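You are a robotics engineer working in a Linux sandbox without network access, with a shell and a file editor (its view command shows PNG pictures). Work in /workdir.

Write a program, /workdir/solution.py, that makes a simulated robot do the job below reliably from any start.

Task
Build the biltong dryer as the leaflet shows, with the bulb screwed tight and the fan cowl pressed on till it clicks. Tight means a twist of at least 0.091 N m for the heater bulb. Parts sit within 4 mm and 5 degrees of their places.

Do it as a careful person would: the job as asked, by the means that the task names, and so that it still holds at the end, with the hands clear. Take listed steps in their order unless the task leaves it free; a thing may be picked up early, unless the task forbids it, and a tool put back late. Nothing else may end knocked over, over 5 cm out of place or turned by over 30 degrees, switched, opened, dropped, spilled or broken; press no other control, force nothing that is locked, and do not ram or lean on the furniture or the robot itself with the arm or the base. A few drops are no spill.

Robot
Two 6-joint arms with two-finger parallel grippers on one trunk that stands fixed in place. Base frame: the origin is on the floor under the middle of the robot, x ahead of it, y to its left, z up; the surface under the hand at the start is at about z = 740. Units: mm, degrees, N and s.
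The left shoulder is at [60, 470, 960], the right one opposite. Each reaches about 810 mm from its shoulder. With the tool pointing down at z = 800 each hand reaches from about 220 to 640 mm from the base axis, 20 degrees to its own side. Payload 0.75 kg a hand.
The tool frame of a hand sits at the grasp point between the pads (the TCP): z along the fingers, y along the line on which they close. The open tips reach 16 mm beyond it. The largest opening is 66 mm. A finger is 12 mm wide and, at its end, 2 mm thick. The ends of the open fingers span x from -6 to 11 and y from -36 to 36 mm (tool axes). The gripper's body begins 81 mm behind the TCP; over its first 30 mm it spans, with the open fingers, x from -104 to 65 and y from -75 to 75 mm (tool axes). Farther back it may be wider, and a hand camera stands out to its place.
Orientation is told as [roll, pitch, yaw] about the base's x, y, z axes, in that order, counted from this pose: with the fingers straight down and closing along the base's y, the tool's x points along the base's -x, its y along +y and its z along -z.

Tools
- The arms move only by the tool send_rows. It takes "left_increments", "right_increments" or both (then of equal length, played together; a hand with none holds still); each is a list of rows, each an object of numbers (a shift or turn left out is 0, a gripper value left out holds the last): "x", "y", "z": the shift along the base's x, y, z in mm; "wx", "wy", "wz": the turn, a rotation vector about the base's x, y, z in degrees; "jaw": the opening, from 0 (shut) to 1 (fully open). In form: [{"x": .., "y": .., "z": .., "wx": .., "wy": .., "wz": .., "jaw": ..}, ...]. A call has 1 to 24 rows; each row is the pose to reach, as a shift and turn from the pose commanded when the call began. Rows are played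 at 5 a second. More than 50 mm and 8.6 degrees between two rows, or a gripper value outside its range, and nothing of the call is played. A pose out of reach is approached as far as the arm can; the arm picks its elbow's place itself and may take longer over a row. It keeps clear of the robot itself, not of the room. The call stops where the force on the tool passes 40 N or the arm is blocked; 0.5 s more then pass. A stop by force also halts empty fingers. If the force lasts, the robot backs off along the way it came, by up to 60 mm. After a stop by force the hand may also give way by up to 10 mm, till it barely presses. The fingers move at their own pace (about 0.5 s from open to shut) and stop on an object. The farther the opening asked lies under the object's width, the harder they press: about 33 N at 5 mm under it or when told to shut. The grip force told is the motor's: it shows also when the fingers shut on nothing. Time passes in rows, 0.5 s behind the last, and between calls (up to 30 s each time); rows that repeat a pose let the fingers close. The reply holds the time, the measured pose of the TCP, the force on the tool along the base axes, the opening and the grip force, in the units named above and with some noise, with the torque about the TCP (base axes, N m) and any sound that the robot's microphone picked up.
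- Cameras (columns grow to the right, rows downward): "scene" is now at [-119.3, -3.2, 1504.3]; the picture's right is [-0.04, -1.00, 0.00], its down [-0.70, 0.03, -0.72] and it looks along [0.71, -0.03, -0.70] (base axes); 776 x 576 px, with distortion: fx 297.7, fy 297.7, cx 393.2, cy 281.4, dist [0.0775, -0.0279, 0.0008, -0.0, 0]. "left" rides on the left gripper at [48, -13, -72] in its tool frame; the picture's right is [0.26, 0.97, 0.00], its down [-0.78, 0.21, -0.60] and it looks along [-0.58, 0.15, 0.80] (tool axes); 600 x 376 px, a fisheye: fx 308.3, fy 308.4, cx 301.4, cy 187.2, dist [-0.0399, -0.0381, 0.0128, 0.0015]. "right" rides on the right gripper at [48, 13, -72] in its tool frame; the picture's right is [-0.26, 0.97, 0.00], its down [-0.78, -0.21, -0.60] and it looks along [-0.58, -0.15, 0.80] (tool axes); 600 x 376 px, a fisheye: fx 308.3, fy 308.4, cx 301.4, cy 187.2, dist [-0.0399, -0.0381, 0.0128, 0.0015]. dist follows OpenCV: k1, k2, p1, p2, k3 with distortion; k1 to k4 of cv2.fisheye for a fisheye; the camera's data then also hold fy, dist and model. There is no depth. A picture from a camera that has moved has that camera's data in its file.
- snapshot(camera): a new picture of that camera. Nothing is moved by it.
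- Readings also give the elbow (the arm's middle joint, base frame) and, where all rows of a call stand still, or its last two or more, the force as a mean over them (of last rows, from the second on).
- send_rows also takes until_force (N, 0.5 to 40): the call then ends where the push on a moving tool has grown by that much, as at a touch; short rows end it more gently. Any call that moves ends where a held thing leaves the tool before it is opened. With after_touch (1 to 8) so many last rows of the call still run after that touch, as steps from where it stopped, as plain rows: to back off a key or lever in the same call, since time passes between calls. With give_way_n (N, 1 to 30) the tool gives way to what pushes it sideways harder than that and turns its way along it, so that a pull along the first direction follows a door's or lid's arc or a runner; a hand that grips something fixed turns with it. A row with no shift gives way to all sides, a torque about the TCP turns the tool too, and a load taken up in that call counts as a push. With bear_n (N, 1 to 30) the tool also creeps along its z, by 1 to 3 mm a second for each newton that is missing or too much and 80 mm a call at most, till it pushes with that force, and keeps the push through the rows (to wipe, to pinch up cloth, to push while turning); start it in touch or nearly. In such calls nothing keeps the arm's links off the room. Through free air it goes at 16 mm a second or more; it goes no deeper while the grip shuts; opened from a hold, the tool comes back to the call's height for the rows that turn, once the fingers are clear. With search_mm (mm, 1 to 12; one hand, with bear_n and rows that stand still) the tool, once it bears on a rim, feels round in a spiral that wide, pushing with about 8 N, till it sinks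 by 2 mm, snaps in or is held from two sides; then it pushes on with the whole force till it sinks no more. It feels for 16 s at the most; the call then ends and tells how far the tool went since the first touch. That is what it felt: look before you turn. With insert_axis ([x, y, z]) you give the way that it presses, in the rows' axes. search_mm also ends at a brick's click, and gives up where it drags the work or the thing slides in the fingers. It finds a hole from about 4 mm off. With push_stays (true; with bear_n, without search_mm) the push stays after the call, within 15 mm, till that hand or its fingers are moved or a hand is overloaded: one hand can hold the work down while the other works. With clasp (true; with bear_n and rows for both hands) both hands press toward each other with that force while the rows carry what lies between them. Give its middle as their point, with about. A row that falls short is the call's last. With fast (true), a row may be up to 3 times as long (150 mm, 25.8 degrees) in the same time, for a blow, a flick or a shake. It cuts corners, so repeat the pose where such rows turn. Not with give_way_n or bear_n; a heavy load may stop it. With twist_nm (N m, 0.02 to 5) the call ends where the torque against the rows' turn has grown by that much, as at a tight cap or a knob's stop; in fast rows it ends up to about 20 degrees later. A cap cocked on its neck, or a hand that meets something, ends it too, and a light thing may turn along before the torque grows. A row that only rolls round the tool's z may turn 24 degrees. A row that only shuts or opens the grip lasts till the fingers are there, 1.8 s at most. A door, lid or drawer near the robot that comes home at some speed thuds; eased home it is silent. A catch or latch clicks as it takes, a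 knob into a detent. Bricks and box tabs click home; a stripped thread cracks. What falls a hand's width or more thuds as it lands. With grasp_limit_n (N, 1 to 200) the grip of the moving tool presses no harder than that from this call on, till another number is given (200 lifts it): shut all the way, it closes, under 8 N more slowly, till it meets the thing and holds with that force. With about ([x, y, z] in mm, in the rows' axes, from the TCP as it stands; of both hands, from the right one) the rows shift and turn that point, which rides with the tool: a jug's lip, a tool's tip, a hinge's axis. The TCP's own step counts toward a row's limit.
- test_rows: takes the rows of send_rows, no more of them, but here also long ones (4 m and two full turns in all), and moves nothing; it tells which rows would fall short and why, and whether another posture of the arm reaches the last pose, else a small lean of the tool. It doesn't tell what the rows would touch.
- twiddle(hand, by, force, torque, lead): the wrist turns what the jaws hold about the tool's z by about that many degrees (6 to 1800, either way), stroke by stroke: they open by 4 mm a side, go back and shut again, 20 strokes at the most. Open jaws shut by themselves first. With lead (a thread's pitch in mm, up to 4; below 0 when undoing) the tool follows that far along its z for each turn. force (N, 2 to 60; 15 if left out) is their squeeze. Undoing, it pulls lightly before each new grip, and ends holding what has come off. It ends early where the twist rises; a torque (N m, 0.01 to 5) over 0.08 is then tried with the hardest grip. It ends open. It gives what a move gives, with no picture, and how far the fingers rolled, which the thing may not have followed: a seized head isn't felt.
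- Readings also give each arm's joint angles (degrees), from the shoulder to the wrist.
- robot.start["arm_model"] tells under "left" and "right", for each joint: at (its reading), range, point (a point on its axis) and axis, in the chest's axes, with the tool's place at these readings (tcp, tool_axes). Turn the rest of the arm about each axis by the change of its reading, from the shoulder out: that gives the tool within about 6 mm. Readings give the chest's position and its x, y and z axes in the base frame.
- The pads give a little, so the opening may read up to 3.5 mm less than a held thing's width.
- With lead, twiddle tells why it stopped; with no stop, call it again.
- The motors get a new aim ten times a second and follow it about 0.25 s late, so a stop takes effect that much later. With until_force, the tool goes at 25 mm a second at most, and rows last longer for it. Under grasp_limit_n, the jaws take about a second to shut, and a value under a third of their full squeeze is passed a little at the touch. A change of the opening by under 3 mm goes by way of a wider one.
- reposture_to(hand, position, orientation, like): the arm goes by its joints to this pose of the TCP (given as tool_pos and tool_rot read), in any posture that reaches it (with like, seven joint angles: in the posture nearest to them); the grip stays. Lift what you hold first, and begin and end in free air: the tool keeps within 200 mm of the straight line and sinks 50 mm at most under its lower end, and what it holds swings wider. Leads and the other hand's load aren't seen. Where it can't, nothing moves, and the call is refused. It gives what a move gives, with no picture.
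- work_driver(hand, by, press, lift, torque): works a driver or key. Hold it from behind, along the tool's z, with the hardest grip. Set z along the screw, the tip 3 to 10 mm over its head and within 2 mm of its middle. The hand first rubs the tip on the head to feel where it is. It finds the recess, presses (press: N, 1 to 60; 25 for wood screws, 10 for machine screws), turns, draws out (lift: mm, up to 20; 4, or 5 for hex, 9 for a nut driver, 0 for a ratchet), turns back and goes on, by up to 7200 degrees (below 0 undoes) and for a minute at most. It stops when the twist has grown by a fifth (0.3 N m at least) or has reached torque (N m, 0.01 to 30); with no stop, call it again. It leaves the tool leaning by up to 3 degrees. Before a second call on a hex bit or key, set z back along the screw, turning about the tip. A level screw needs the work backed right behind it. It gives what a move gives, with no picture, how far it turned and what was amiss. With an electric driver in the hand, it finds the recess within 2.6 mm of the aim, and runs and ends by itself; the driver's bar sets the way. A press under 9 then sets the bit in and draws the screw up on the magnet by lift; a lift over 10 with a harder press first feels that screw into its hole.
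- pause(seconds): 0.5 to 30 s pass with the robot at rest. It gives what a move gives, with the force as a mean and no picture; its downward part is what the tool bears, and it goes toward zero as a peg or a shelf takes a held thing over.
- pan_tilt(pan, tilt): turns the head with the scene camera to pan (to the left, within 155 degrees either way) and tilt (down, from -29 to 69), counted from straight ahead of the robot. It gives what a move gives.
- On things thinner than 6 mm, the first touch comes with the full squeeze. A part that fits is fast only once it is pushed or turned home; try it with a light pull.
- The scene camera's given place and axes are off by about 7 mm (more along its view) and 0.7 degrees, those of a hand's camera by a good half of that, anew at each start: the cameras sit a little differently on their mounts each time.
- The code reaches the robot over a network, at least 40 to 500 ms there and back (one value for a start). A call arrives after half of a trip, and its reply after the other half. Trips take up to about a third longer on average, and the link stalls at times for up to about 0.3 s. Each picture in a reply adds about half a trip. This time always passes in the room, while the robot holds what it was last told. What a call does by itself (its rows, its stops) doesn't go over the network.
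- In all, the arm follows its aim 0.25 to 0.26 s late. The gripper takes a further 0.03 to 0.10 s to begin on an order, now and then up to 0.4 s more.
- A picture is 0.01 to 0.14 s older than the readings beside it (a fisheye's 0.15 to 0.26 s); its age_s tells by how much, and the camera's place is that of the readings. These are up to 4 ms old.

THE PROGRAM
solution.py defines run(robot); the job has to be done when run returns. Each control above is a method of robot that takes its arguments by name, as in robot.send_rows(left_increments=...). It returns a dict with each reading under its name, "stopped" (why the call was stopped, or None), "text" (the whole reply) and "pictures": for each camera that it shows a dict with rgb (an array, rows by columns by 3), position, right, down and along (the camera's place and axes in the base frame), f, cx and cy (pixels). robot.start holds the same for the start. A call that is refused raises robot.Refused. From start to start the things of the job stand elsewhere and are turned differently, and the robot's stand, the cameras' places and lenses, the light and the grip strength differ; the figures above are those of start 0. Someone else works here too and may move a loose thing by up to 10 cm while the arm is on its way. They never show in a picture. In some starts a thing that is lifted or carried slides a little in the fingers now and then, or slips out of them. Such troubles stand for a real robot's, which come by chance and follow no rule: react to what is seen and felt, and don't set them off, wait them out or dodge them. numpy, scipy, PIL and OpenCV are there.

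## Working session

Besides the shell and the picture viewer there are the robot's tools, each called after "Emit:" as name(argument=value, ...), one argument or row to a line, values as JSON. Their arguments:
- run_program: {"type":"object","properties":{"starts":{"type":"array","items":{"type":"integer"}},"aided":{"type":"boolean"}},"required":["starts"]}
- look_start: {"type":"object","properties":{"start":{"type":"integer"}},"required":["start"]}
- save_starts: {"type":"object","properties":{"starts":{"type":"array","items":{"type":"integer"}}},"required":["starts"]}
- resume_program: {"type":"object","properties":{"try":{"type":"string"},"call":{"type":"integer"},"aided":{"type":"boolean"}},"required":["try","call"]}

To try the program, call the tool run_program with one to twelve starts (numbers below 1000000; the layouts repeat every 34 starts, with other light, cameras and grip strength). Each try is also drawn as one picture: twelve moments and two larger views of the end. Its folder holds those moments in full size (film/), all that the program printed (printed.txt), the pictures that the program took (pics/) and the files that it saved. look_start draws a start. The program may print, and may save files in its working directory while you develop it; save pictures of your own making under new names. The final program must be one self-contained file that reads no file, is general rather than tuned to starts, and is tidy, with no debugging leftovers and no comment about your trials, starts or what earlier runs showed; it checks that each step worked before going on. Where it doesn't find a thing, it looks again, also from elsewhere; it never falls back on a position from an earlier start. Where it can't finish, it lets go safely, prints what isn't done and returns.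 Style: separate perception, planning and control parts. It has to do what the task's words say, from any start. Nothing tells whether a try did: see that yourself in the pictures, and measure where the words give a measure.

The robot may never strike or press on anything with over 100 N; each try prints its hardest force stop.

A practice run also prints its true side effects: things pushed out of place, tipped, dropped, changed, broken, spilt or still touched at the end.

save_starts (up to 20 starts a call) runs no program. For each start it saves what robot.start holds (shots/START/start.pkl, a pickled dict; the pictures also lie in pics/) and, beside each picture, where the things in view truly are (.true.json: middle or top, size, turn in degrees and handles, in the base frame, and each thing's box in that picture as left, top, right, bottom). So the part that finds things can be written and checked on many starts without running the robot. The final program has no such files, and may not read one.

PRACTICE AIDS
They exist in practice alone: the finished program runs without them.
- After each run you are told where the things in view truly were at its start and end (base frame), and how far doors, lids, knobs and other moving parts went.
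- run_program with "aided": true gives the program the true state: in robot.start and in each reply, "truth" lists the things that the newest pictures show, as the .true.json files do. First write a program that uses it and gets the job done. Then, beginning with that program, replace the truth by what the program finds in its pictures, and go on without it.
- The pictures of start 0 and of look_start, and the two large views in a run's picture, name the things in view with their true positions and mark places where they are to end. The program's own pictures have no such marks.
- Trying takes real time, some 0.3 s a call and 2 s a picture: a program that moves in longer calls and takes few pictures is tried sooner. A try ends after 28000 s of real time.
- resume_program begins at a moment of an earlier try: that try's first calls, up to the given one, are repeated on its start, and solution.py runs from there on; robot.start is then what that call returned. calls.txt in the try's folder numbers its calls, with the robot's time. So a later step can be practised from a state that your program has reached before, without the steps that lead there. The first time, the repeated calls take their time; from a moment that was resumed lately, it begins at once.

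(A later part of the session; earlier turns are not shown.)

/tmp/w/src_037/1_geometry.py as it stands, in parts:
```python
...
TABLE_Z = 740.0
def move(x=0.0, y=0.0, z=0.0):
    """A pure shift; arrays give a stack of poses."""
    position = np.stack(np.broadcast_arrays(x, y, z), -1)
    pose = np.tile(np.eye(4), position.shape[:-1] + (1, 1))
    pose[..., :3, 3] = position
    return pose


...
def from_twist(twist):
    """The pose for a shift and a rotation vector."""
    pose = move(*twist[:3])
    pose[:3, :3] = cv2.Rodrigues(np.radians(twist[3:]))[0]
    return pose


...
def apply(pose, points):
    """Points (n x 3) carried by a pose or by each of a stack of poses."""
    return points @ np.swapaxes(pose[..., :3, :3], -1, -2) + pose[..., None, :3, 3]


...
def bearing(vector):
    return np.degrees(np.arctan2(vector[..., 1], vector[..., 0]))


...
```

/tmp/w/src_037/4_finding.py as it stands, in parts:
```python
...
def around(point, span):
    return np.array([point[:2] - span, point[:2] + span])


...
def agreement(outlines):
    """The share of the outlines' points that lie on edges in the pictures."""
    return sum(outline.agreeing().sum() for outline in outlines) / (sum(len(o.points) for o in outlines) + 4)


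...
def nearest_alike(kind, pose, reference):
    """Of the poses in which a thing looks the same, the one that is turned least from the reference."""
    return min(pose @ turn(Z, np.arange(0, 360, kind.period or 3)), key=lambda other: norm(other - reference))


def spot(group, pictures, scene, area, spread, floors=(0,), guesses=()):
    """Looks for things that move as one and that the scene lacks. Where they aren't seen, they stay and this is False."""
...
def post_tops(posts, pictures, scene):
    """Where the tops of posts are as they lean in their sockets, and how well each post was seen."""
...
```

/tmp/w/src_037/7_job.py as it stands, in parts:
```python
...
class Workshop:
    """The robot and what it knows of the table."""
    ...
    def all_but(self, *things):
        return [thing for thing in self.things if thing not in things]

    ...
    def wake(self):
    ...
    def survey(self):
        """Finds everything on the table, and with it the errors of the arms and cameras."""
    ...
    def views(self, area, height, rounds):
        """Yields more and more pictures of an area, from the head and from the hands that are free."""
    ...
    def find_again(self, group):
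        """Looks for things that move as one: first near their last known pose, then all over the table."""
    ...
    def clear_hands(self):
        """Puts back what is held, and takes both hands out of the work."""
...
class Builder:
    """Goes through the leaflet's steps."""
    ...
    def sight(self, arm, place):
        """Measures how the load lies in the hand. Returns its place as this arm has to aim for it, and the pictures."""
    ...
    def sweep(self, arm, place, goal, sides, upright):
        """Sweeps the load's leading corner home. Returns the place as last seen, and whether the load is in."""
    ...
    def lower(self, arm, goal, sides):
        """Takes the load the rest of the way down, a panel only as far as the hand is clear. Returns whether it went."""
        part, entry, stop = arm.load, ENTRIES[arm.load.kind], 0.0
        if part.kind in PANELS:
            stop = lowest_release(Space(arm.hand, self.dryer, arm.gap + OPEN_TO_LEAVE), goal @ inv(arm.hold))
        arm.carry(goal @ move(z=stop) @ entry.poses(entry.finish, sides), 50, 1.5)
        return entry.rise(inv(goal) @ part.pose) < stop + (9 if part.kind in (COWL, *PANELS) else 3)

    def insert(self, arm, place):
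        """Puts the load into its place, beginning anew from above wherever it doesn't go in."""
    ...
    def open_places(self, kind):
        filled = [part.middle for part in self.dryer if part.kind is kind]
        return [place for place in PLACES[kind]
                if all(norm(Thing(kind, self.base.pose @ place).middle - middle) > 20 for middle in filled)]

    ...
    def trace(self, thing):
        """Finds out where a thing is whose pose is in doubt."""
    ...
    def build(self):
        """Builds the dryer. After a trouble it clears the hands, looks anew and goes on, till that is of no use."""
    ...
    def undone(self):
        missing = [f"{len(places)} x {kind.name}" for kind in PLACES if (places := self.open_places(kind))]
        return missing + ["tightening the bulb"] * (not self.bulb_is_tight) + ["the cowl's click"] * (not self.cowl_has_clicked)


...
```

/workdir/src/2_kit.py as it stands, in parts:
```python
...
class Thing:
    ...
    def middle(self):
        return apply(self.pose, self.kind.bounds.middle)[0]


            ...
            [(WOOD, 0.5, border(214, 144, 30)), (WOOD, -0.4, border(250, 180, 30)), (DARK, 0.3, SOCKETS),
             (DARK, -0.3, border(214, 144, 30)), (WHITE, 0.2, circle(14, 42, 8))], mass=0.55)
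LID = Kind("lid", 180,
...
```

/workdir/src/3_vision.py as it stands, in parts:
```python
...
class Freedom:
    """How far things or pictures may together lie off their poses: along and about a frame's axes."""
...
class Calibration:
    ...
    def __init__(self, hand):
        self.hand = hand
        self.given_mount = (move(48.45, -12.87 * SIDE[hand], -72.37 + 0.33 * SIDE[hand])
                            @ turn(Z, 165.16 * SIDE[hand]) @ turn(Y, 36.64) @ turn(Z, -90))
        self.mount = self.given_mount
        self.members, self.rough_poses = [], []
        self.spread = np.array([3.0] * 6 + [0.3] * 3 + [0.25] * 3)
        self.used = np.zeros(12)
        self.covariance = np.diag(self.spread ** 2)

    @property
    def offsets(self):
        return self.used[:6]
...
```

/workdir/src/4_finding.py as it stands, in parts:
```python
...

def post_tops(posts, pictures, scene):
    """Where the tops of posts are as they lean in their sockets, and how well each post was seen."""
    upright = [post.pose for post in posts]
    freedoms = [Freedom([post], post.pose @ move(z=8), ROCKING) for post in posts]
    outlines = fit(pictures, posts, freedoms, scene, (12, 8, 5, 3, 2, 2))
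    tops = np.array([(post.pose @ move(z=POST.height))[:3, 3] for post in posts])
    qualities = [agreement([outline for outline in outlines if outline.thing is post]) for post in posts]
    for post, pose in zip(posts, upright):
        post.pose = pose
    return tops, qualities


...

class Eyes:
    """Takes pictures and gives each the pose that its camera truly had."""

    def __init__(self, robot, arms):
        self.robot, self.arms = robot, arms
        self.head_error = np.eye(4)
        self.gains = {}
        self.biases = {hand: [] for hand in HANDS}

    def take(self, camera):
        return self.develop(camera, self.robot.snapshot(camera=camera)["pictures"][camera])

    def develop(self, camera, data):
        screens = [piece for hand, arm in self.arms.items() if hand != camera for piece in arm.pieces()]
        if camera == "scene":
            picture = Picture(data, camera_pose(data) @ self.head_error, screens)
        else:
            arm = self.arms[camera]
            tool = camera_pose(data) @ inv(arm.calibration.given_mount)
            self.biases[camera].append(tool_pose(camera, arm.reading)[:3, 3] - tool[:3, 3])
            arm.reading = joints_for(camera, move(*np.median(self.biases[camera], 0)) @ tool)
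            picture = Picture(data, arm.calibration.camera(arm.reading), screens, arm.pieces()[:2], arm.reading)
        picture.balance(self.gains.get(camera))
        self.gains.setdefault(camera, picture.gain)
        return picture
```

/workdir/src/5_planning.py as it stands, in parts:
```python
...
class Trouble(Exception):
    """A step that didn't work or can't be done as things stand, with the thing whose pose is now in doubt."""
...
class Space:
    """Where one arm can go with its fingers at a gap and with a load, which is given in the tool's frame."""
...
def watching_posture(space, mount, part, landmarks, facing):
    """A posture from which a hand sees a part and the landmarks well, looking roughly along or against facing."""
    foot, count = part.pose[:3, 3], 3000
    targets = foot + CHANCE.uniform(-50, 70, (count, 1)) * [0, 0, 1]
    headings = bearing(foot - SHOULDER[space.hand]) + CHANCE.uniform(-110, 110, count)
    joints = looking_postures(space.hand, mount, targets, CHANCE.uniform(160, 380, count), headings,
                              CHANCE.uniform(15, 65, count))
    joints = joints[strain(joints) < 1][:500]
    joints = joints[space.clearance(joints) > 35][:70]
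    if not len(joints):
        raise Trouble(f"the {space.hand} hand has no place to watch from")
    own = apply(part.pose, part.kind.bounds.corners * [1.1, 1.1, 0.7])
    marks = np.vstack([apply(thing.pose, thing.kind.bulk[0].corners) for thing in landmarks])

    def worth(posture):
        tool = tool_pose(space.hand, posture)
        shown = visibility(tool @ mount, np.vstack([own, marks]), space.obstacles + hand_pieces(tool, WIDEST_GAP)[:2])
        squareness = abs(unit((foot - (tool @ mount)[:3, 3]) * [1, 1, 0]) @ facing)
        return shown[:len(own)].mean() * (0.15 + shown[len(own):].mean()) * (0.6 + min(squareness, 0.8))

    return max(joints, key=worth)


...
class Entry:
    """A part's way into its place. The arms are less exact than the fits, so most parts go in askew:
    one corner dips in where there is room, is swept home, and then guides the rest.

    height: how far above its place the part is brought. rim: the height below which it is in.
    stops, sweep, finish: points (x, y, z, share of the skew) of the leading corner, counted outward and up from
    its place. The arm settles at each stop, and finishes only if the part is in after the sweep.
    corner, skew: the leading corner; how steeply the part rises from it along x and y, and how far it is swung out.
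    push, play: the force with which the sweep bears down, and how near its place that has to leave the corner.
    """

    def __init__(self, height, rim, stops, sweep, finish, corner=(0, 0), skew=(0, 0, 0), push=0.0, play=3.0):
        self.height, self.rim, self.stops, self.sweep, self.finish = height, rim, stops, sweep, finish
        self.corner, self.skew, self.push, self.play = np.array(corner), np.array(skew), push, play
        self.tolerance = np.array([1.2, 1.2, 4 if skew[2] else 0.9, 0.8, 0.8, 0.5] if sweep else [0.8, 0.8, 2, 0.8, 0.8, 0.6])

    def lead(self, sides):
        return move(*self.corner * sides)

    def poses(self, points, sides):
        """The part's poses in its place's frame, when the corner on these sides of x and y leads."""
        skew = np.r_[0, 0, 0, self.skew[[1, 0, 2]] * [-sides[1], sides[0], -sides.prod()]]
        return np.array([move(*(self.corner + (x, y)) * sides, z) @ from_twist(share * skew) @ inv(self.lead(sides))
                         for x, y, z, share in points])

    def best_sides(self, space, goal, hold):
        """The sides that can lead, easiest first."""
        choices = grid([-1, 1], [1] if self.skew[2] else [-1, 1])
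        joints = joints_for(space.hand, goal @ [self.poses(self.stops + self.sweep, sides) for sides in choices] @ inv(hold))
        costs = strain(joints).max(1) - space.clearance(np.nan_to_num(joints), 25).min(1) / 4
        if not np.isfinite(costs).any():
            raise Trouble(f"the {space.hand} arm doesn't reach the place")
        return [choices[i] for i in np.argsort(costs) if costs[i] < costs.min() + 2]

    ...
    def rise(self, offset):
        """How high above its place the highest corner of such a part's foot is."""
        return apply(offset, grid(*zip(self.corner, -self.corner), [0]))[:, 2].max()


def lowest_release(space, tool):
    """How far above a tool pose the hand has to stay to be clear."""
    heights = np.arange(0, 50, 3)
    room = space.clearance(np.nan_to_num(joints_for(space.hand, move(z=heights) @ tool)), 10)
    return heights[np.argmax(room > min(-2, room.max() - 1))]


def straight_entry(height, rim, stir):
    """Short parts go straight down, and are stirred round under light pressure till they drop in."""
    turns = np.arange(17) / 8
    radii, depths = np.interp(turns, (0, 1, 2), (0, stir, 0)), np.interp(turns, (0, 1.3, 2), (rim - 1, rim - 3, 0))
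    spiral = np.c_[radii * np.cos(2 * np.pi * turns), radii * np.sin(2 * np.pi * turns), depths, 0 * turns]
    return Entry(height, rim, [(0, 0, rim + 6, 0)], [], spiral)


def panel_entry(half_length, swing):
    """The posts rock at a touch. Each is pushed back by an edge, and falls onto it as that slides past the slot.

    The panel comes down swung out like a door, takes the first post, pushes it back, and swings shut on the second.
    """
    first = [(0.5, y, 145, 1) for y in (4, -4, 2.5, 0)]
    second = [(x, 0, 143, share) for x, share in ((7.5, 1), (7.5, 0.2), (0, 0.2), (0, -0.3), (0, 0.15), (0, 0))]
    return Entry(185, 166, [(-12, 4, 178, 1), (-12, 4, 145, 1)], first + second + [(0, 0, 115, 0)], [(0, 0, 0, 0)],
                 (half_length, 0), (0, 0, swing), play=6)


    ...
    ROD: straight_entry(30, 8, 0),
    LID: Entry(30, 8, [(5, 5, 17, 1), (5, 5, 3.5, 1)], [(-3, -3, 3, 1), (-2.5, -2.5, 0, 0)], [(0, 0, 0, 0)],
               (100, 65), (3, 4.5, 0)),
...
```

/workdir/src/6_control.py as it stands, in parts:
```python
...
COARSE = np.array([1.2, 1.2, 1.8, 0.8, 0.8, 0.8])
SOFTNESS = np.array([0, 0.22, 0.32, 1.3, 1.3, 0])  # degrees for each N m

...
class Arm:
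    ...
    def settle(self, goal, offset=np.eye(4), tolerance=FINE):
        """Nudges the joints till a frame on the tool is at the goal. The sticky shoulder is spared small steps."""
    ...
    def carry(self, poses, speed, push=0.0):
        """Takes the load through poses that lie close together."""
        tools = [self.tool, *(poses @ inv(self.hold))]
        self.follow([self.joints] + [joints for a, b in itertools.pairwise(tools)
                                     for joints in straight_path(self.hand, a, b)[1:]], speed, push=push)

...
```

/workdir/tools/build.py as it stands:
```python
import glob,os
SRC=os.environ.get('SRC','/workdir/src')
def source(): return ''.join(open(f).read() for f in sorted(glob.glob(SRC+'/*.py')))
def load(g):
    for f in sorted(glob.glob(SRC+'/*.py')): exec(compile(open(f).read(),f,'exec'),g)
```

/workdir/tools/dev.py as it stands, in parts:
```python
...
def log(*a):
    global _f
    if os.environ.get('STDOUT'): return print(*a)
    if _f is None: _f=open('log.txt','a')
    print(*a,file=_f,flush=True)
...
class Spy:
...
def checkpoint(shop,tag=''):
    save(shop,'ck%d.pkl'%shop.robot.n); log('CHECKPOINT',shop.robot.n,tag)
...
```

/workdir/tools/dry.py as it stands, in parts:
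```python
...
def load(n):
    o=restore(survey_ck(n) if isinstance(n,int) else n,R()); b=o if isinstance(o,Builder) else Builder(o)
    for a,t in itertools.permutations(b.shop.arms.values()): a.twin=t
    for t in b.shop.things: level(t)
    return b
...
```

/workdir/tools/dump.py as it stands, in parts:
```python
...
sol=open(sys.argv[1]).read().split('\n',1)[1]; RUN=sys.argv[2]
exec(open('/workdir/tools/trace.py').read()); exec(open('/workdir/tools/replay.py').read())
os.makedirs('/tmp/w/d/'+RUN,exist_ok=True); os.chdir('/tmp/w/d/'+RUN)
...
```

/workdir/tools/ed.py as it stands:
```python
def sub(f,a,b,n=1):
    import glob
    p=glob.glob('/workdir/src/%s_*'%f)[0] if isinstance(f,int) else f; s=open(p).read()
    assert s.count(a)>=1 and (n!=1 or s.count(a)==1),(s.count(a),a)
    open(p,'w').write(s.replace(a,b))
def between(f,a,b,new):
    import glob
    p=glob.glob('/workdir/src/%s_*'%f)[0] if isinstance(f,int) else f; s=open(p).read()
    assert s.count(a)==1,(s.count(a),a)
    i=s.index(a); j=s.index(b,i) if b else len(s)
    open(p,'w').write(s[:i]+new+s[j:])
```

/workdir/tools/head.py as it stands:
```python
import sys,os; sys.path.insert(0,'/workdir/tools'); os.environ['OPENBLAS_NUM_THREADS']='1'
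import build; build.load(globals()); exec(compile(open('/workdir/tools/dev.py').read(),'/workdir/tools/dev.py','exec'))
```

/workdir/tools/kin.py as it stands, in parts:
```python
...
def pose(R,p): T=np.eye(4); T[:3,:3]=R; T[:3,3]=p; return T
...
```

```bash
cd /workdir; cat > /tmp/w/e2.py <<'E'
exec(open('/workdir/tools/ed.py').read())
sub(2,'mass=0.55','mass=0.4')
between(4,'def post_tops','class Eyes','''def post_top(post, pictures, scene):
    """How well a post is seen, and where its top is as it leans in its socket."""
    upright, findings = post.pose, []
    for reaches, bonus in (((4, 3, 2, 2), 0.04), ((12, 8, 5, 3, 2, 2), 0)):
        outlines = fit(pictures, [post], [Freedom([post], upright @ move(z=8), ROCKING)], scene, reaches)
        findings.append((agreement(outlines) + bonus, (post.pose @ move(z=POST.height))[:3, 3]))
        post.pose = upright
    return max(findings, key=lambda finding: finding[0])


def sits_at(part, goal):
    """Whether a part, as measured, is in a place. A bulb or a cowl that is only set on may lean and stand higher."""
    offset = inv(goal) @ nearest_alike(part.kind, part.pose, goal)
    corners = part.kind.bounds.corners
    shifts = apply(offset, corners) - corners
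    aside, up = {BULB: (5, 10), COWL: (5, 9), FAN: (5, 7), DISH: (3.5, 3.2)}.get(part.kind, (3.5, 4.5))
    return norm(shifts.mean(0)[:2]) < aside and np.abs(shifts[:, 2]).max() < up and abs(bearing(offset[:3, 0])) < 6


''')
sub(7,'''        tops, qualities = post_tops(posts, pictures, self.shop.things)
''','''        qualities, tops = zip(*[post_top(post, pictures, self.shop.things) for post in posts])
''')
sub(5,'''    targets = foot + CHANCE.uniform(-50, 70, (count, 1)) * [0, 0, 1]
''','''    lowest = min(-50, 0.7 * (landmarks[0].pose[2, 3] - foot[2]))
    targets = foot + CHANCE.uniform(lowest, min(70, part.kind.height + 20), (count, 1)) * [0, 0, 1]
''')
sub(5,'> 35][:70]','> 35][:100]')
between(5,'    height: how far above its place the part','    def lead(self','''    height: how far above its place the part is brought. rim: the height below which it is in.
    stops, sweep, finish: points (x, y, z, share of the skew) of the leading corner, counted outward and up from
    its place; the share may be given for x and y apart. The arm settles at each stop, within the tolerance,
    and finishes only if the part is in after the sweep.
    corner, skew: the leading corner; how steeply the part rises from it along x and y, and how far it is swung out.
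    push, play: the force with which the sweep bears down, and how near its place that has to leave the corner.
    """

    def __init__(self, height, rim, stops, sweep=(), finish=((0, 0, 0, 0),), corner=(0, 0), skew=(0, 0, 0),
                 push=0.0, play=3.0, tolerance=(1.2, 1.2, 0.9, 0.8, 0.8, 0.5)):
        self.height, self.rim, self.stops, self.sweep, self.finish = height, rim, stops, list(sweep), finish
        self.corner, self.skew, self.tolerance = np.array(corner), np.array(skew), np.array(tolerance)
        self.push, self.play = push, play

''')
between(5,'        skew = np.r_[0, 0, 0, self.skew','    def best_sides','''        poses = []
        for x, y, z, *share in points:
            rise_x, rise_y, swing = self.skew * np.resize(share, 3) * [*sides, sides.prod()]
            poses.append(move(*(self.corner + (x, y)) * sides, z) @ from_twist(np.r_[0, 0, 0, -rise_y, rise_x, -swing]))
        return poses @ inv(self.lead(sides))

''')
sub(5,'[(0, 0, rim + 6, 0)], [], spiral)','[(0, 0, rim + 6, 0)], finish=spiral, tolerance=(0.8, 0.8, 2, 0.8, 0.8, 0.6))')
sub(5,'''first + second + [(0, 0, 115, 0)], [(0, 0, 0, 0)],
                 (half_length, 0), (0, 0, swing), play=6)''','''first + second + [(0, 0, 115, 0)],
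                 corner=(half_length, 0), skew=(0, 0, swing), play=6, tolerance=(1.2, 1.2, 4, 0.8, 0.8, 0.5))''')
between(5,'    LID: Entry(30, 8',None,'''    LID: Entry(30, 8, [(4, 4, 15, 1), (4, 4, 3.5, 1), (-2.5, 4, 3.5, 1), (-2.5, 4, 3.5, 0, 1), (0, -2.5, 3.5, 0, 0.8),
                       (0, -2.5, 2.5, 0)], corner=(100, 65), skew=(3, 4.5, 0), tolerance=(0.5, 0.6, 1.2, 0.4, 0.4, 0.25)),
    FAN: Entry(32, 12.3, [(-4, -4, 18, 1)], [(-4, -4, 10, 1), (3, 3, 8.5, 1)], [(3, 3, 3, 0), (0, 0, 0, 0)],
               (20, 20), (10, 10, 0), push=1.0),
    COWL: Entry(45, 12.3, [(2, 2, 29, 1), (2, 2, 16, 1), (2, 2, 6.5, 1), (-2.5, -2.5, 6.5, 1), (-2.5, -2.5, 6.5, 0)],
                corner=(25, 25), skew=(11, 11, 0), tolerance=(0.8, 0.8, 1.2, 0.8, 0.8, 0.5)),
}
''')
between(7,'    def lower(self','    def insert(self','''    def lower(self, arm, place, goal, sides):
        """Takes the load the rest of the way down, a panel only as far as the hand is clear. Returns whether it went."""
        part, entry, stop = arm.load, ENTRIES[arm.load.kind], 0.0
        if part.kind in PANELS:
            stop = lowest_release(Space(arm.hand, self.dryer, arm.gap + OPEN_TO_LEAVE), goal @ inv(arm.hold))
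        arm.carry(goal @ move(z=stop) @ entry.poses(entry.finish, sides), 50, 1.5)
        if part.kind in (ROD, LID, COWL):
            goal, _ = self.sight(arm, place)
        if entry.rise(inv(goal) @ part.pose) > stop + {COWL: 8, MESH: 9, PANE: 9, LID: 4.5, FAN: 5}.get(part.kind, 3):
            return False
        if part.kind in (ROD, LID, COWL):
            arm.push = 0.0
            arm.settle(goal, arm.hold, SIDEWAYS)
        return True

''')
sub(7,'self.lower(arm, goal, sides)','self.lower(arm, place, goal, sides)')
sub(6,'''SOFTNESS =''','''SIDEWAYS = np.array([1.0, 1.0, 10, 1.5, 1.5, 0.8])
SOFTNESS =''')
between(7,'    def find_again','    def open_wide','''    def find_again(self, group, places=()):
        """Looks for things that move as one: near their last known pose, near their places, then all over the table."""
        thing, scene = group[0], self.all_but(*group)
        spread, floors = (ON_ANYTHING, (0, 14, 31)) if thing.kind in PLACES else (ON_TABLE, (0,))
        searches = [(around(thing.middle, 130), thing.middle[2], 2)]
        for place in places[:1]:
            floors += (place[2, 3] - TABLE_Z + 6,)
            searches.append((around(place[:3, 3], 160), place[2, 3] + thing.kind.height, 2))
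        for area, height, rounds in searches + [(WORK_AREA, TABLE_Z + 20, 4)]:
            for pictures in self.views(area, height, rounds):
                if spot(group, pictures, scene, area, spread, floors, [thing.pose, *places]):
                    return
        raise Trouble(f"the {thing.kind.name} is nowhere to be seen", thing)

''')
sub(7,'''            shop.find_again([thing])
''','''            shop.find_again([thing], self.base.pose @ self.open_places(thing.kind))
''')
sub(7,'''            except Trouble as trouble:
                print(f"Trouble: {trouble}")
                troubles[str(trouble)] += 1
                if troubles[str(trouble)] > 4 or troubles.total() > 16:
                    raise
''','''            except Trouble as trouble:
                print(f"Trouble: {trouble}")
                troubles[str(trouble), len(self.dryer)] += 1
                if max(troubles.values()) > 5 or troubles.total() > 40:
                    raise
''')
E
python /tmp/w/e2.py; cat tools/dry.py; sed -n 1,60p src/1_geometry.py
```

```text
# kinematic dry run from survey checkpoints: python tools/dry.py [-v] [-sSEED] starts...
import os,sys,glob,time; os.environ['STDOUT']='1'
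exec(open('/workdir/tools/head.py').read())
V='-v' in sys.argv; SEED=([int(a[2:]) for a in sys.argv if a.startswith('-s')]+[0])[0]; rng=np.random.default_rng(SEED)
Arm.push=0.0; Arm.in_command=True
class R:
    n=0
    class Refused(Exception): pass
    def __getattr__(s,n): return lambda **k: dict(stopped=None,text='click')
def put(a,j,noise=0):
    a.reading=j-a.calibration.offsets+rng.normal(0,noise,6)
    if a.load: a.load.pose=a.tool@a.hold
def follow(a,path,speed=170,gap=None,push=0.0):
    assert np.isfinite(path[-1]).all(); put(a,path[-1],.15); a.push=push
    if gap is not None: a.gap=gap
Arm.follow=follow
Arm.settle=lambda a,goal,offset=np.eye(4),tolerance=None: put(a,joints_for(a.hand,goal@inv(offset)),.05)
def sg(a,g): a.gap=min(g,WIDEST_GAP)
Arm.set_gap=sg
def grip(a,t,w): a.gap=w-1; a.origin=t.pose; a.load,a.hold,a.held_gap=t,inv(a.tool)@t.pose,a.gap
Arm.grip=grip; Arm.play=lambda a,*x,**k: dict(stopped='twist_nm' in k,text='click')
Arm.press=lambda a,*x: setattr(a,'heard_click',True)
Eyes.take=lambda s,c: None
refine=lambda *a,**k: True; fit=lambda *a,**k: []; relate=lambda *a,**k:(np.eye(4),1,1)
Builder.bulb_height=lambda s,a,b: 31
Builder.check=lambda s,arm,part,place: (setattr(part,'pose',s.base.pose@place),s.adopt(part))
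Builder.span=lambda *a: np.zeros(2)
Workshop.find_again=lambda *a: None; Workshop.look_for=lambda *a: None
Arm.heard_click=False; Builder.base_is_set=True; Builder.bulb_is_tight=False
EV=[]
for e in ENTRIES.values(): e.play=12
_b=Workshop.fetch
def fetch(s,t,g):
    tr=sys._getframe(1).f_locals['transfer']
    EV.append('%s%s%.0f'%(t.kind.name.split()[-1][:4] if t.kind is not MESH else 'mesh',tr.grip.hand[0].upper() if sys._getframe(1).f_code.co_name=='add' else '>',tr.cost))
    if V: print(EV[-1],desc(t),'tilt %d'%lean(tr.grip.pose),tr.goal[:3,3].round())
    return _b(s,t,g)
Workshop.fetch=fetch
def _t(self,*a): EV.append('!(%s)'%a[0]); Exception.__init__(self,*a)
Trouble.__init__=_t
def survey_ck(n):
    fs=[f for f in glob.glob('/workdir/runs/*_start*/ck*.pkl') if int(f.split('start')[1].split('/')[0])%34==n and int(f.split('ck')[-1][:-4])<58]
    return sorted(fs,key=lambda f:(f.split('_start')[0],-int(f.split('ck')[-1][:-4])))[-1]
def load(n):
    o=restore(survey_ck(n) if isinstance(n,int) else n,R()); b=o if isinstance(o,Builder) else Builder(o)
    for a,t in itertools.permutations(b.shop.arms.values()): a.twin=t
    for t in b.shop.things: level(t)
    return b
if __name__=='__main__':
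  for n in [a for a in sys.argv[1:] if a[0]!='-']:
    EV.clear(); t=time.time(); b=load(int(n) if n.isdigit() else n)
    try:
        if n.isdigit(): b.set_base(); EV.append('@%d,%d,%d'%(*b.base.pose[:2,3],bearing(b.base.pose[:3,0])))
        b.go_on()
    except Exception as e:
        EV.append('FAILED')
        if V or not isinstance(e,Trouble): traceback.print_exc()
    print(n,'%.0fs'%(time.time()-t),' '.join(EV),flush=True)
"""Builds the biltong dryer with two soft arms and three cameras.

The file has six parts: geometry, the kit, perception, planning, control and the job.
Lengths are in mm and angles in degrees; a pose is a 4 x 4 matrix in the robot's base frame.
"""
import collections
import contextlib
import itertools

import cv2
import numpy as np
from numpy.linalg import inv, norm
from scipy.optimize import least_squares
from scipy.optimize import linear_sum_assignment
from scipy.sparse import csr_matrix
from scipy.sparse.csgraph import dijkstra
from scipy.spatial import ConvexHull
from scipy.spatial.transform import Rotation

# ======================================================================================
# Geometry
# ======================================================================================

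X, Y, Z = range(3)
HANDS = ("left", "right")
SIDE = {"left": 1, "right": -1}
SHOULDER = {hand: np.array([60.0, 470.0 * SIDE[hand], 960.0]) for hand in HANDS}
UPPER_ARM, FOREARM, HAND_LENGTH, ELBOW_KINK = 305.86, 300.0, 199.76, 11.23
JOINT_LOW = np.array([-175.0, -104.0, 2.0, -175.0, -105.0, -175.0])
JOINT_HIGH = np.array([175.0, 70.0, 178.0, 175.0, 126.0, 175.0])
FINGERS_DOWN = np.diag([-1.0, 1.0, -1.0, 1.0])
TABLE_Z = 740.0


def move(x=0.0, y=0.0, z=0.0):
    """A pure shift; arrays give a stack of poses."""
    position = np.stack(np.broadcast_arrays(x, y, z), -1)
    pose = np.tile(np.eye(4), position.shape[:-1] + (1, 1))
    pose[..., :3, 3] = position
    return pose


def turn(axis, degrees):
    """A pure turn about X, Y or Z; an array gives a stack of poses."""
    angle = np.radians(degrees)
    pose = np.tile(np.eye(4), np.shape(angle) + (1, 1))
    i, j = (axis + 1) % 3, (axis + 2) % 3
    pose[..., i, i] = pose[..., j, j] = np.cos(angle)
    pose[..., j, i] = np.sin(angle)
    pose[..., i, j] = -np.sin(angle)
    return pose


def from_twist(twist):
    """The pose for a shift and a rotation vector."""
    pose = move(*twist[:3])
    pose[:3, :3] = cv2.Rodrigues(np.radians(twist[3:]))[0]
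    return pose
```

```bash
cd /workdir; cat > /tmp/w/e3.py <<'E'
exec(open('/workdir/tools/ed.py').read())
sub(1,'''from scipy.optimize import least_squares
from scipy.optimize import linear_sum_assignment
''','''from scipy.optimize import least_squares, linear_sum_assignment
''')
E
python /tmp/w/e3.py; cat > solution.py <<'E'
exec(open('/workdir/tools/head.py').read()); exec(open('/workdir/tools/trace.py').read())
MINUTES=75
SKIP=set(); NOW=[None]
_aa=Builder.add_all
def add_all(s,k):
    NOW[0]=k
    if k not in SKIP: _aa(s,k)
Builder.add_all=add_all
@guarded
def run(robot):
    shop=Workshop(Spy(robot)); shop.wake(); shop.survey(); checkpoint(shop,'survey')
    b=Builder(shop)
    for _ in range(3):
        try: b.build(); break
        except TimeoutError: raise
        except Exception as e:
            log('GAVEUP',traceback.format_exc()); print('GAVEUP',repr(e)); SKIP.add(NOW[0]); b.bulb_is_tight=True; shop.clear_hands()
            if NOW[0] in (None,POST,LID,COWL): break
    shop.clear_hands(); log('DONE'); print('undone',b.undone())
E
cp solution.py /tmp/w/sol_full.py; rm -rf /tmp/w/src_040; cp -r src /tmp/w/src_040; timeout 200 python tools/dry.py 5 & timeout 200 python tools/dry.py 27; wait; df -h /workdir /tmp | cat; du -sh runs
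```

```text
5 33s rod>0 @360,172,-4 bulbR5 dishR8 dishL8 shieR4 postR8 postR2 postR6 postL9 meshL0 meshL0 paneL0 paneL1 rodL0 rodL3 rodR8 lidL0 fanR9 cowlL1
27 36s cowl>0 dish>0 @366,92,-8 bulbR14 dishL4 rod>4 dishR8 shieR2 postR4 postR3 postR1 postR2 meshL0 meshL2 paneL1 paneL3 rodL1 rodR3 rodL5 lidL0 fanR5 cowlL1
Filesystem      Size  Used Avail Use% Mounted on
/dev/vda        252G  8.4G   73G  11% /
/dev/vda        252G  8.4G   73G  11% /
5.8G	runs
```

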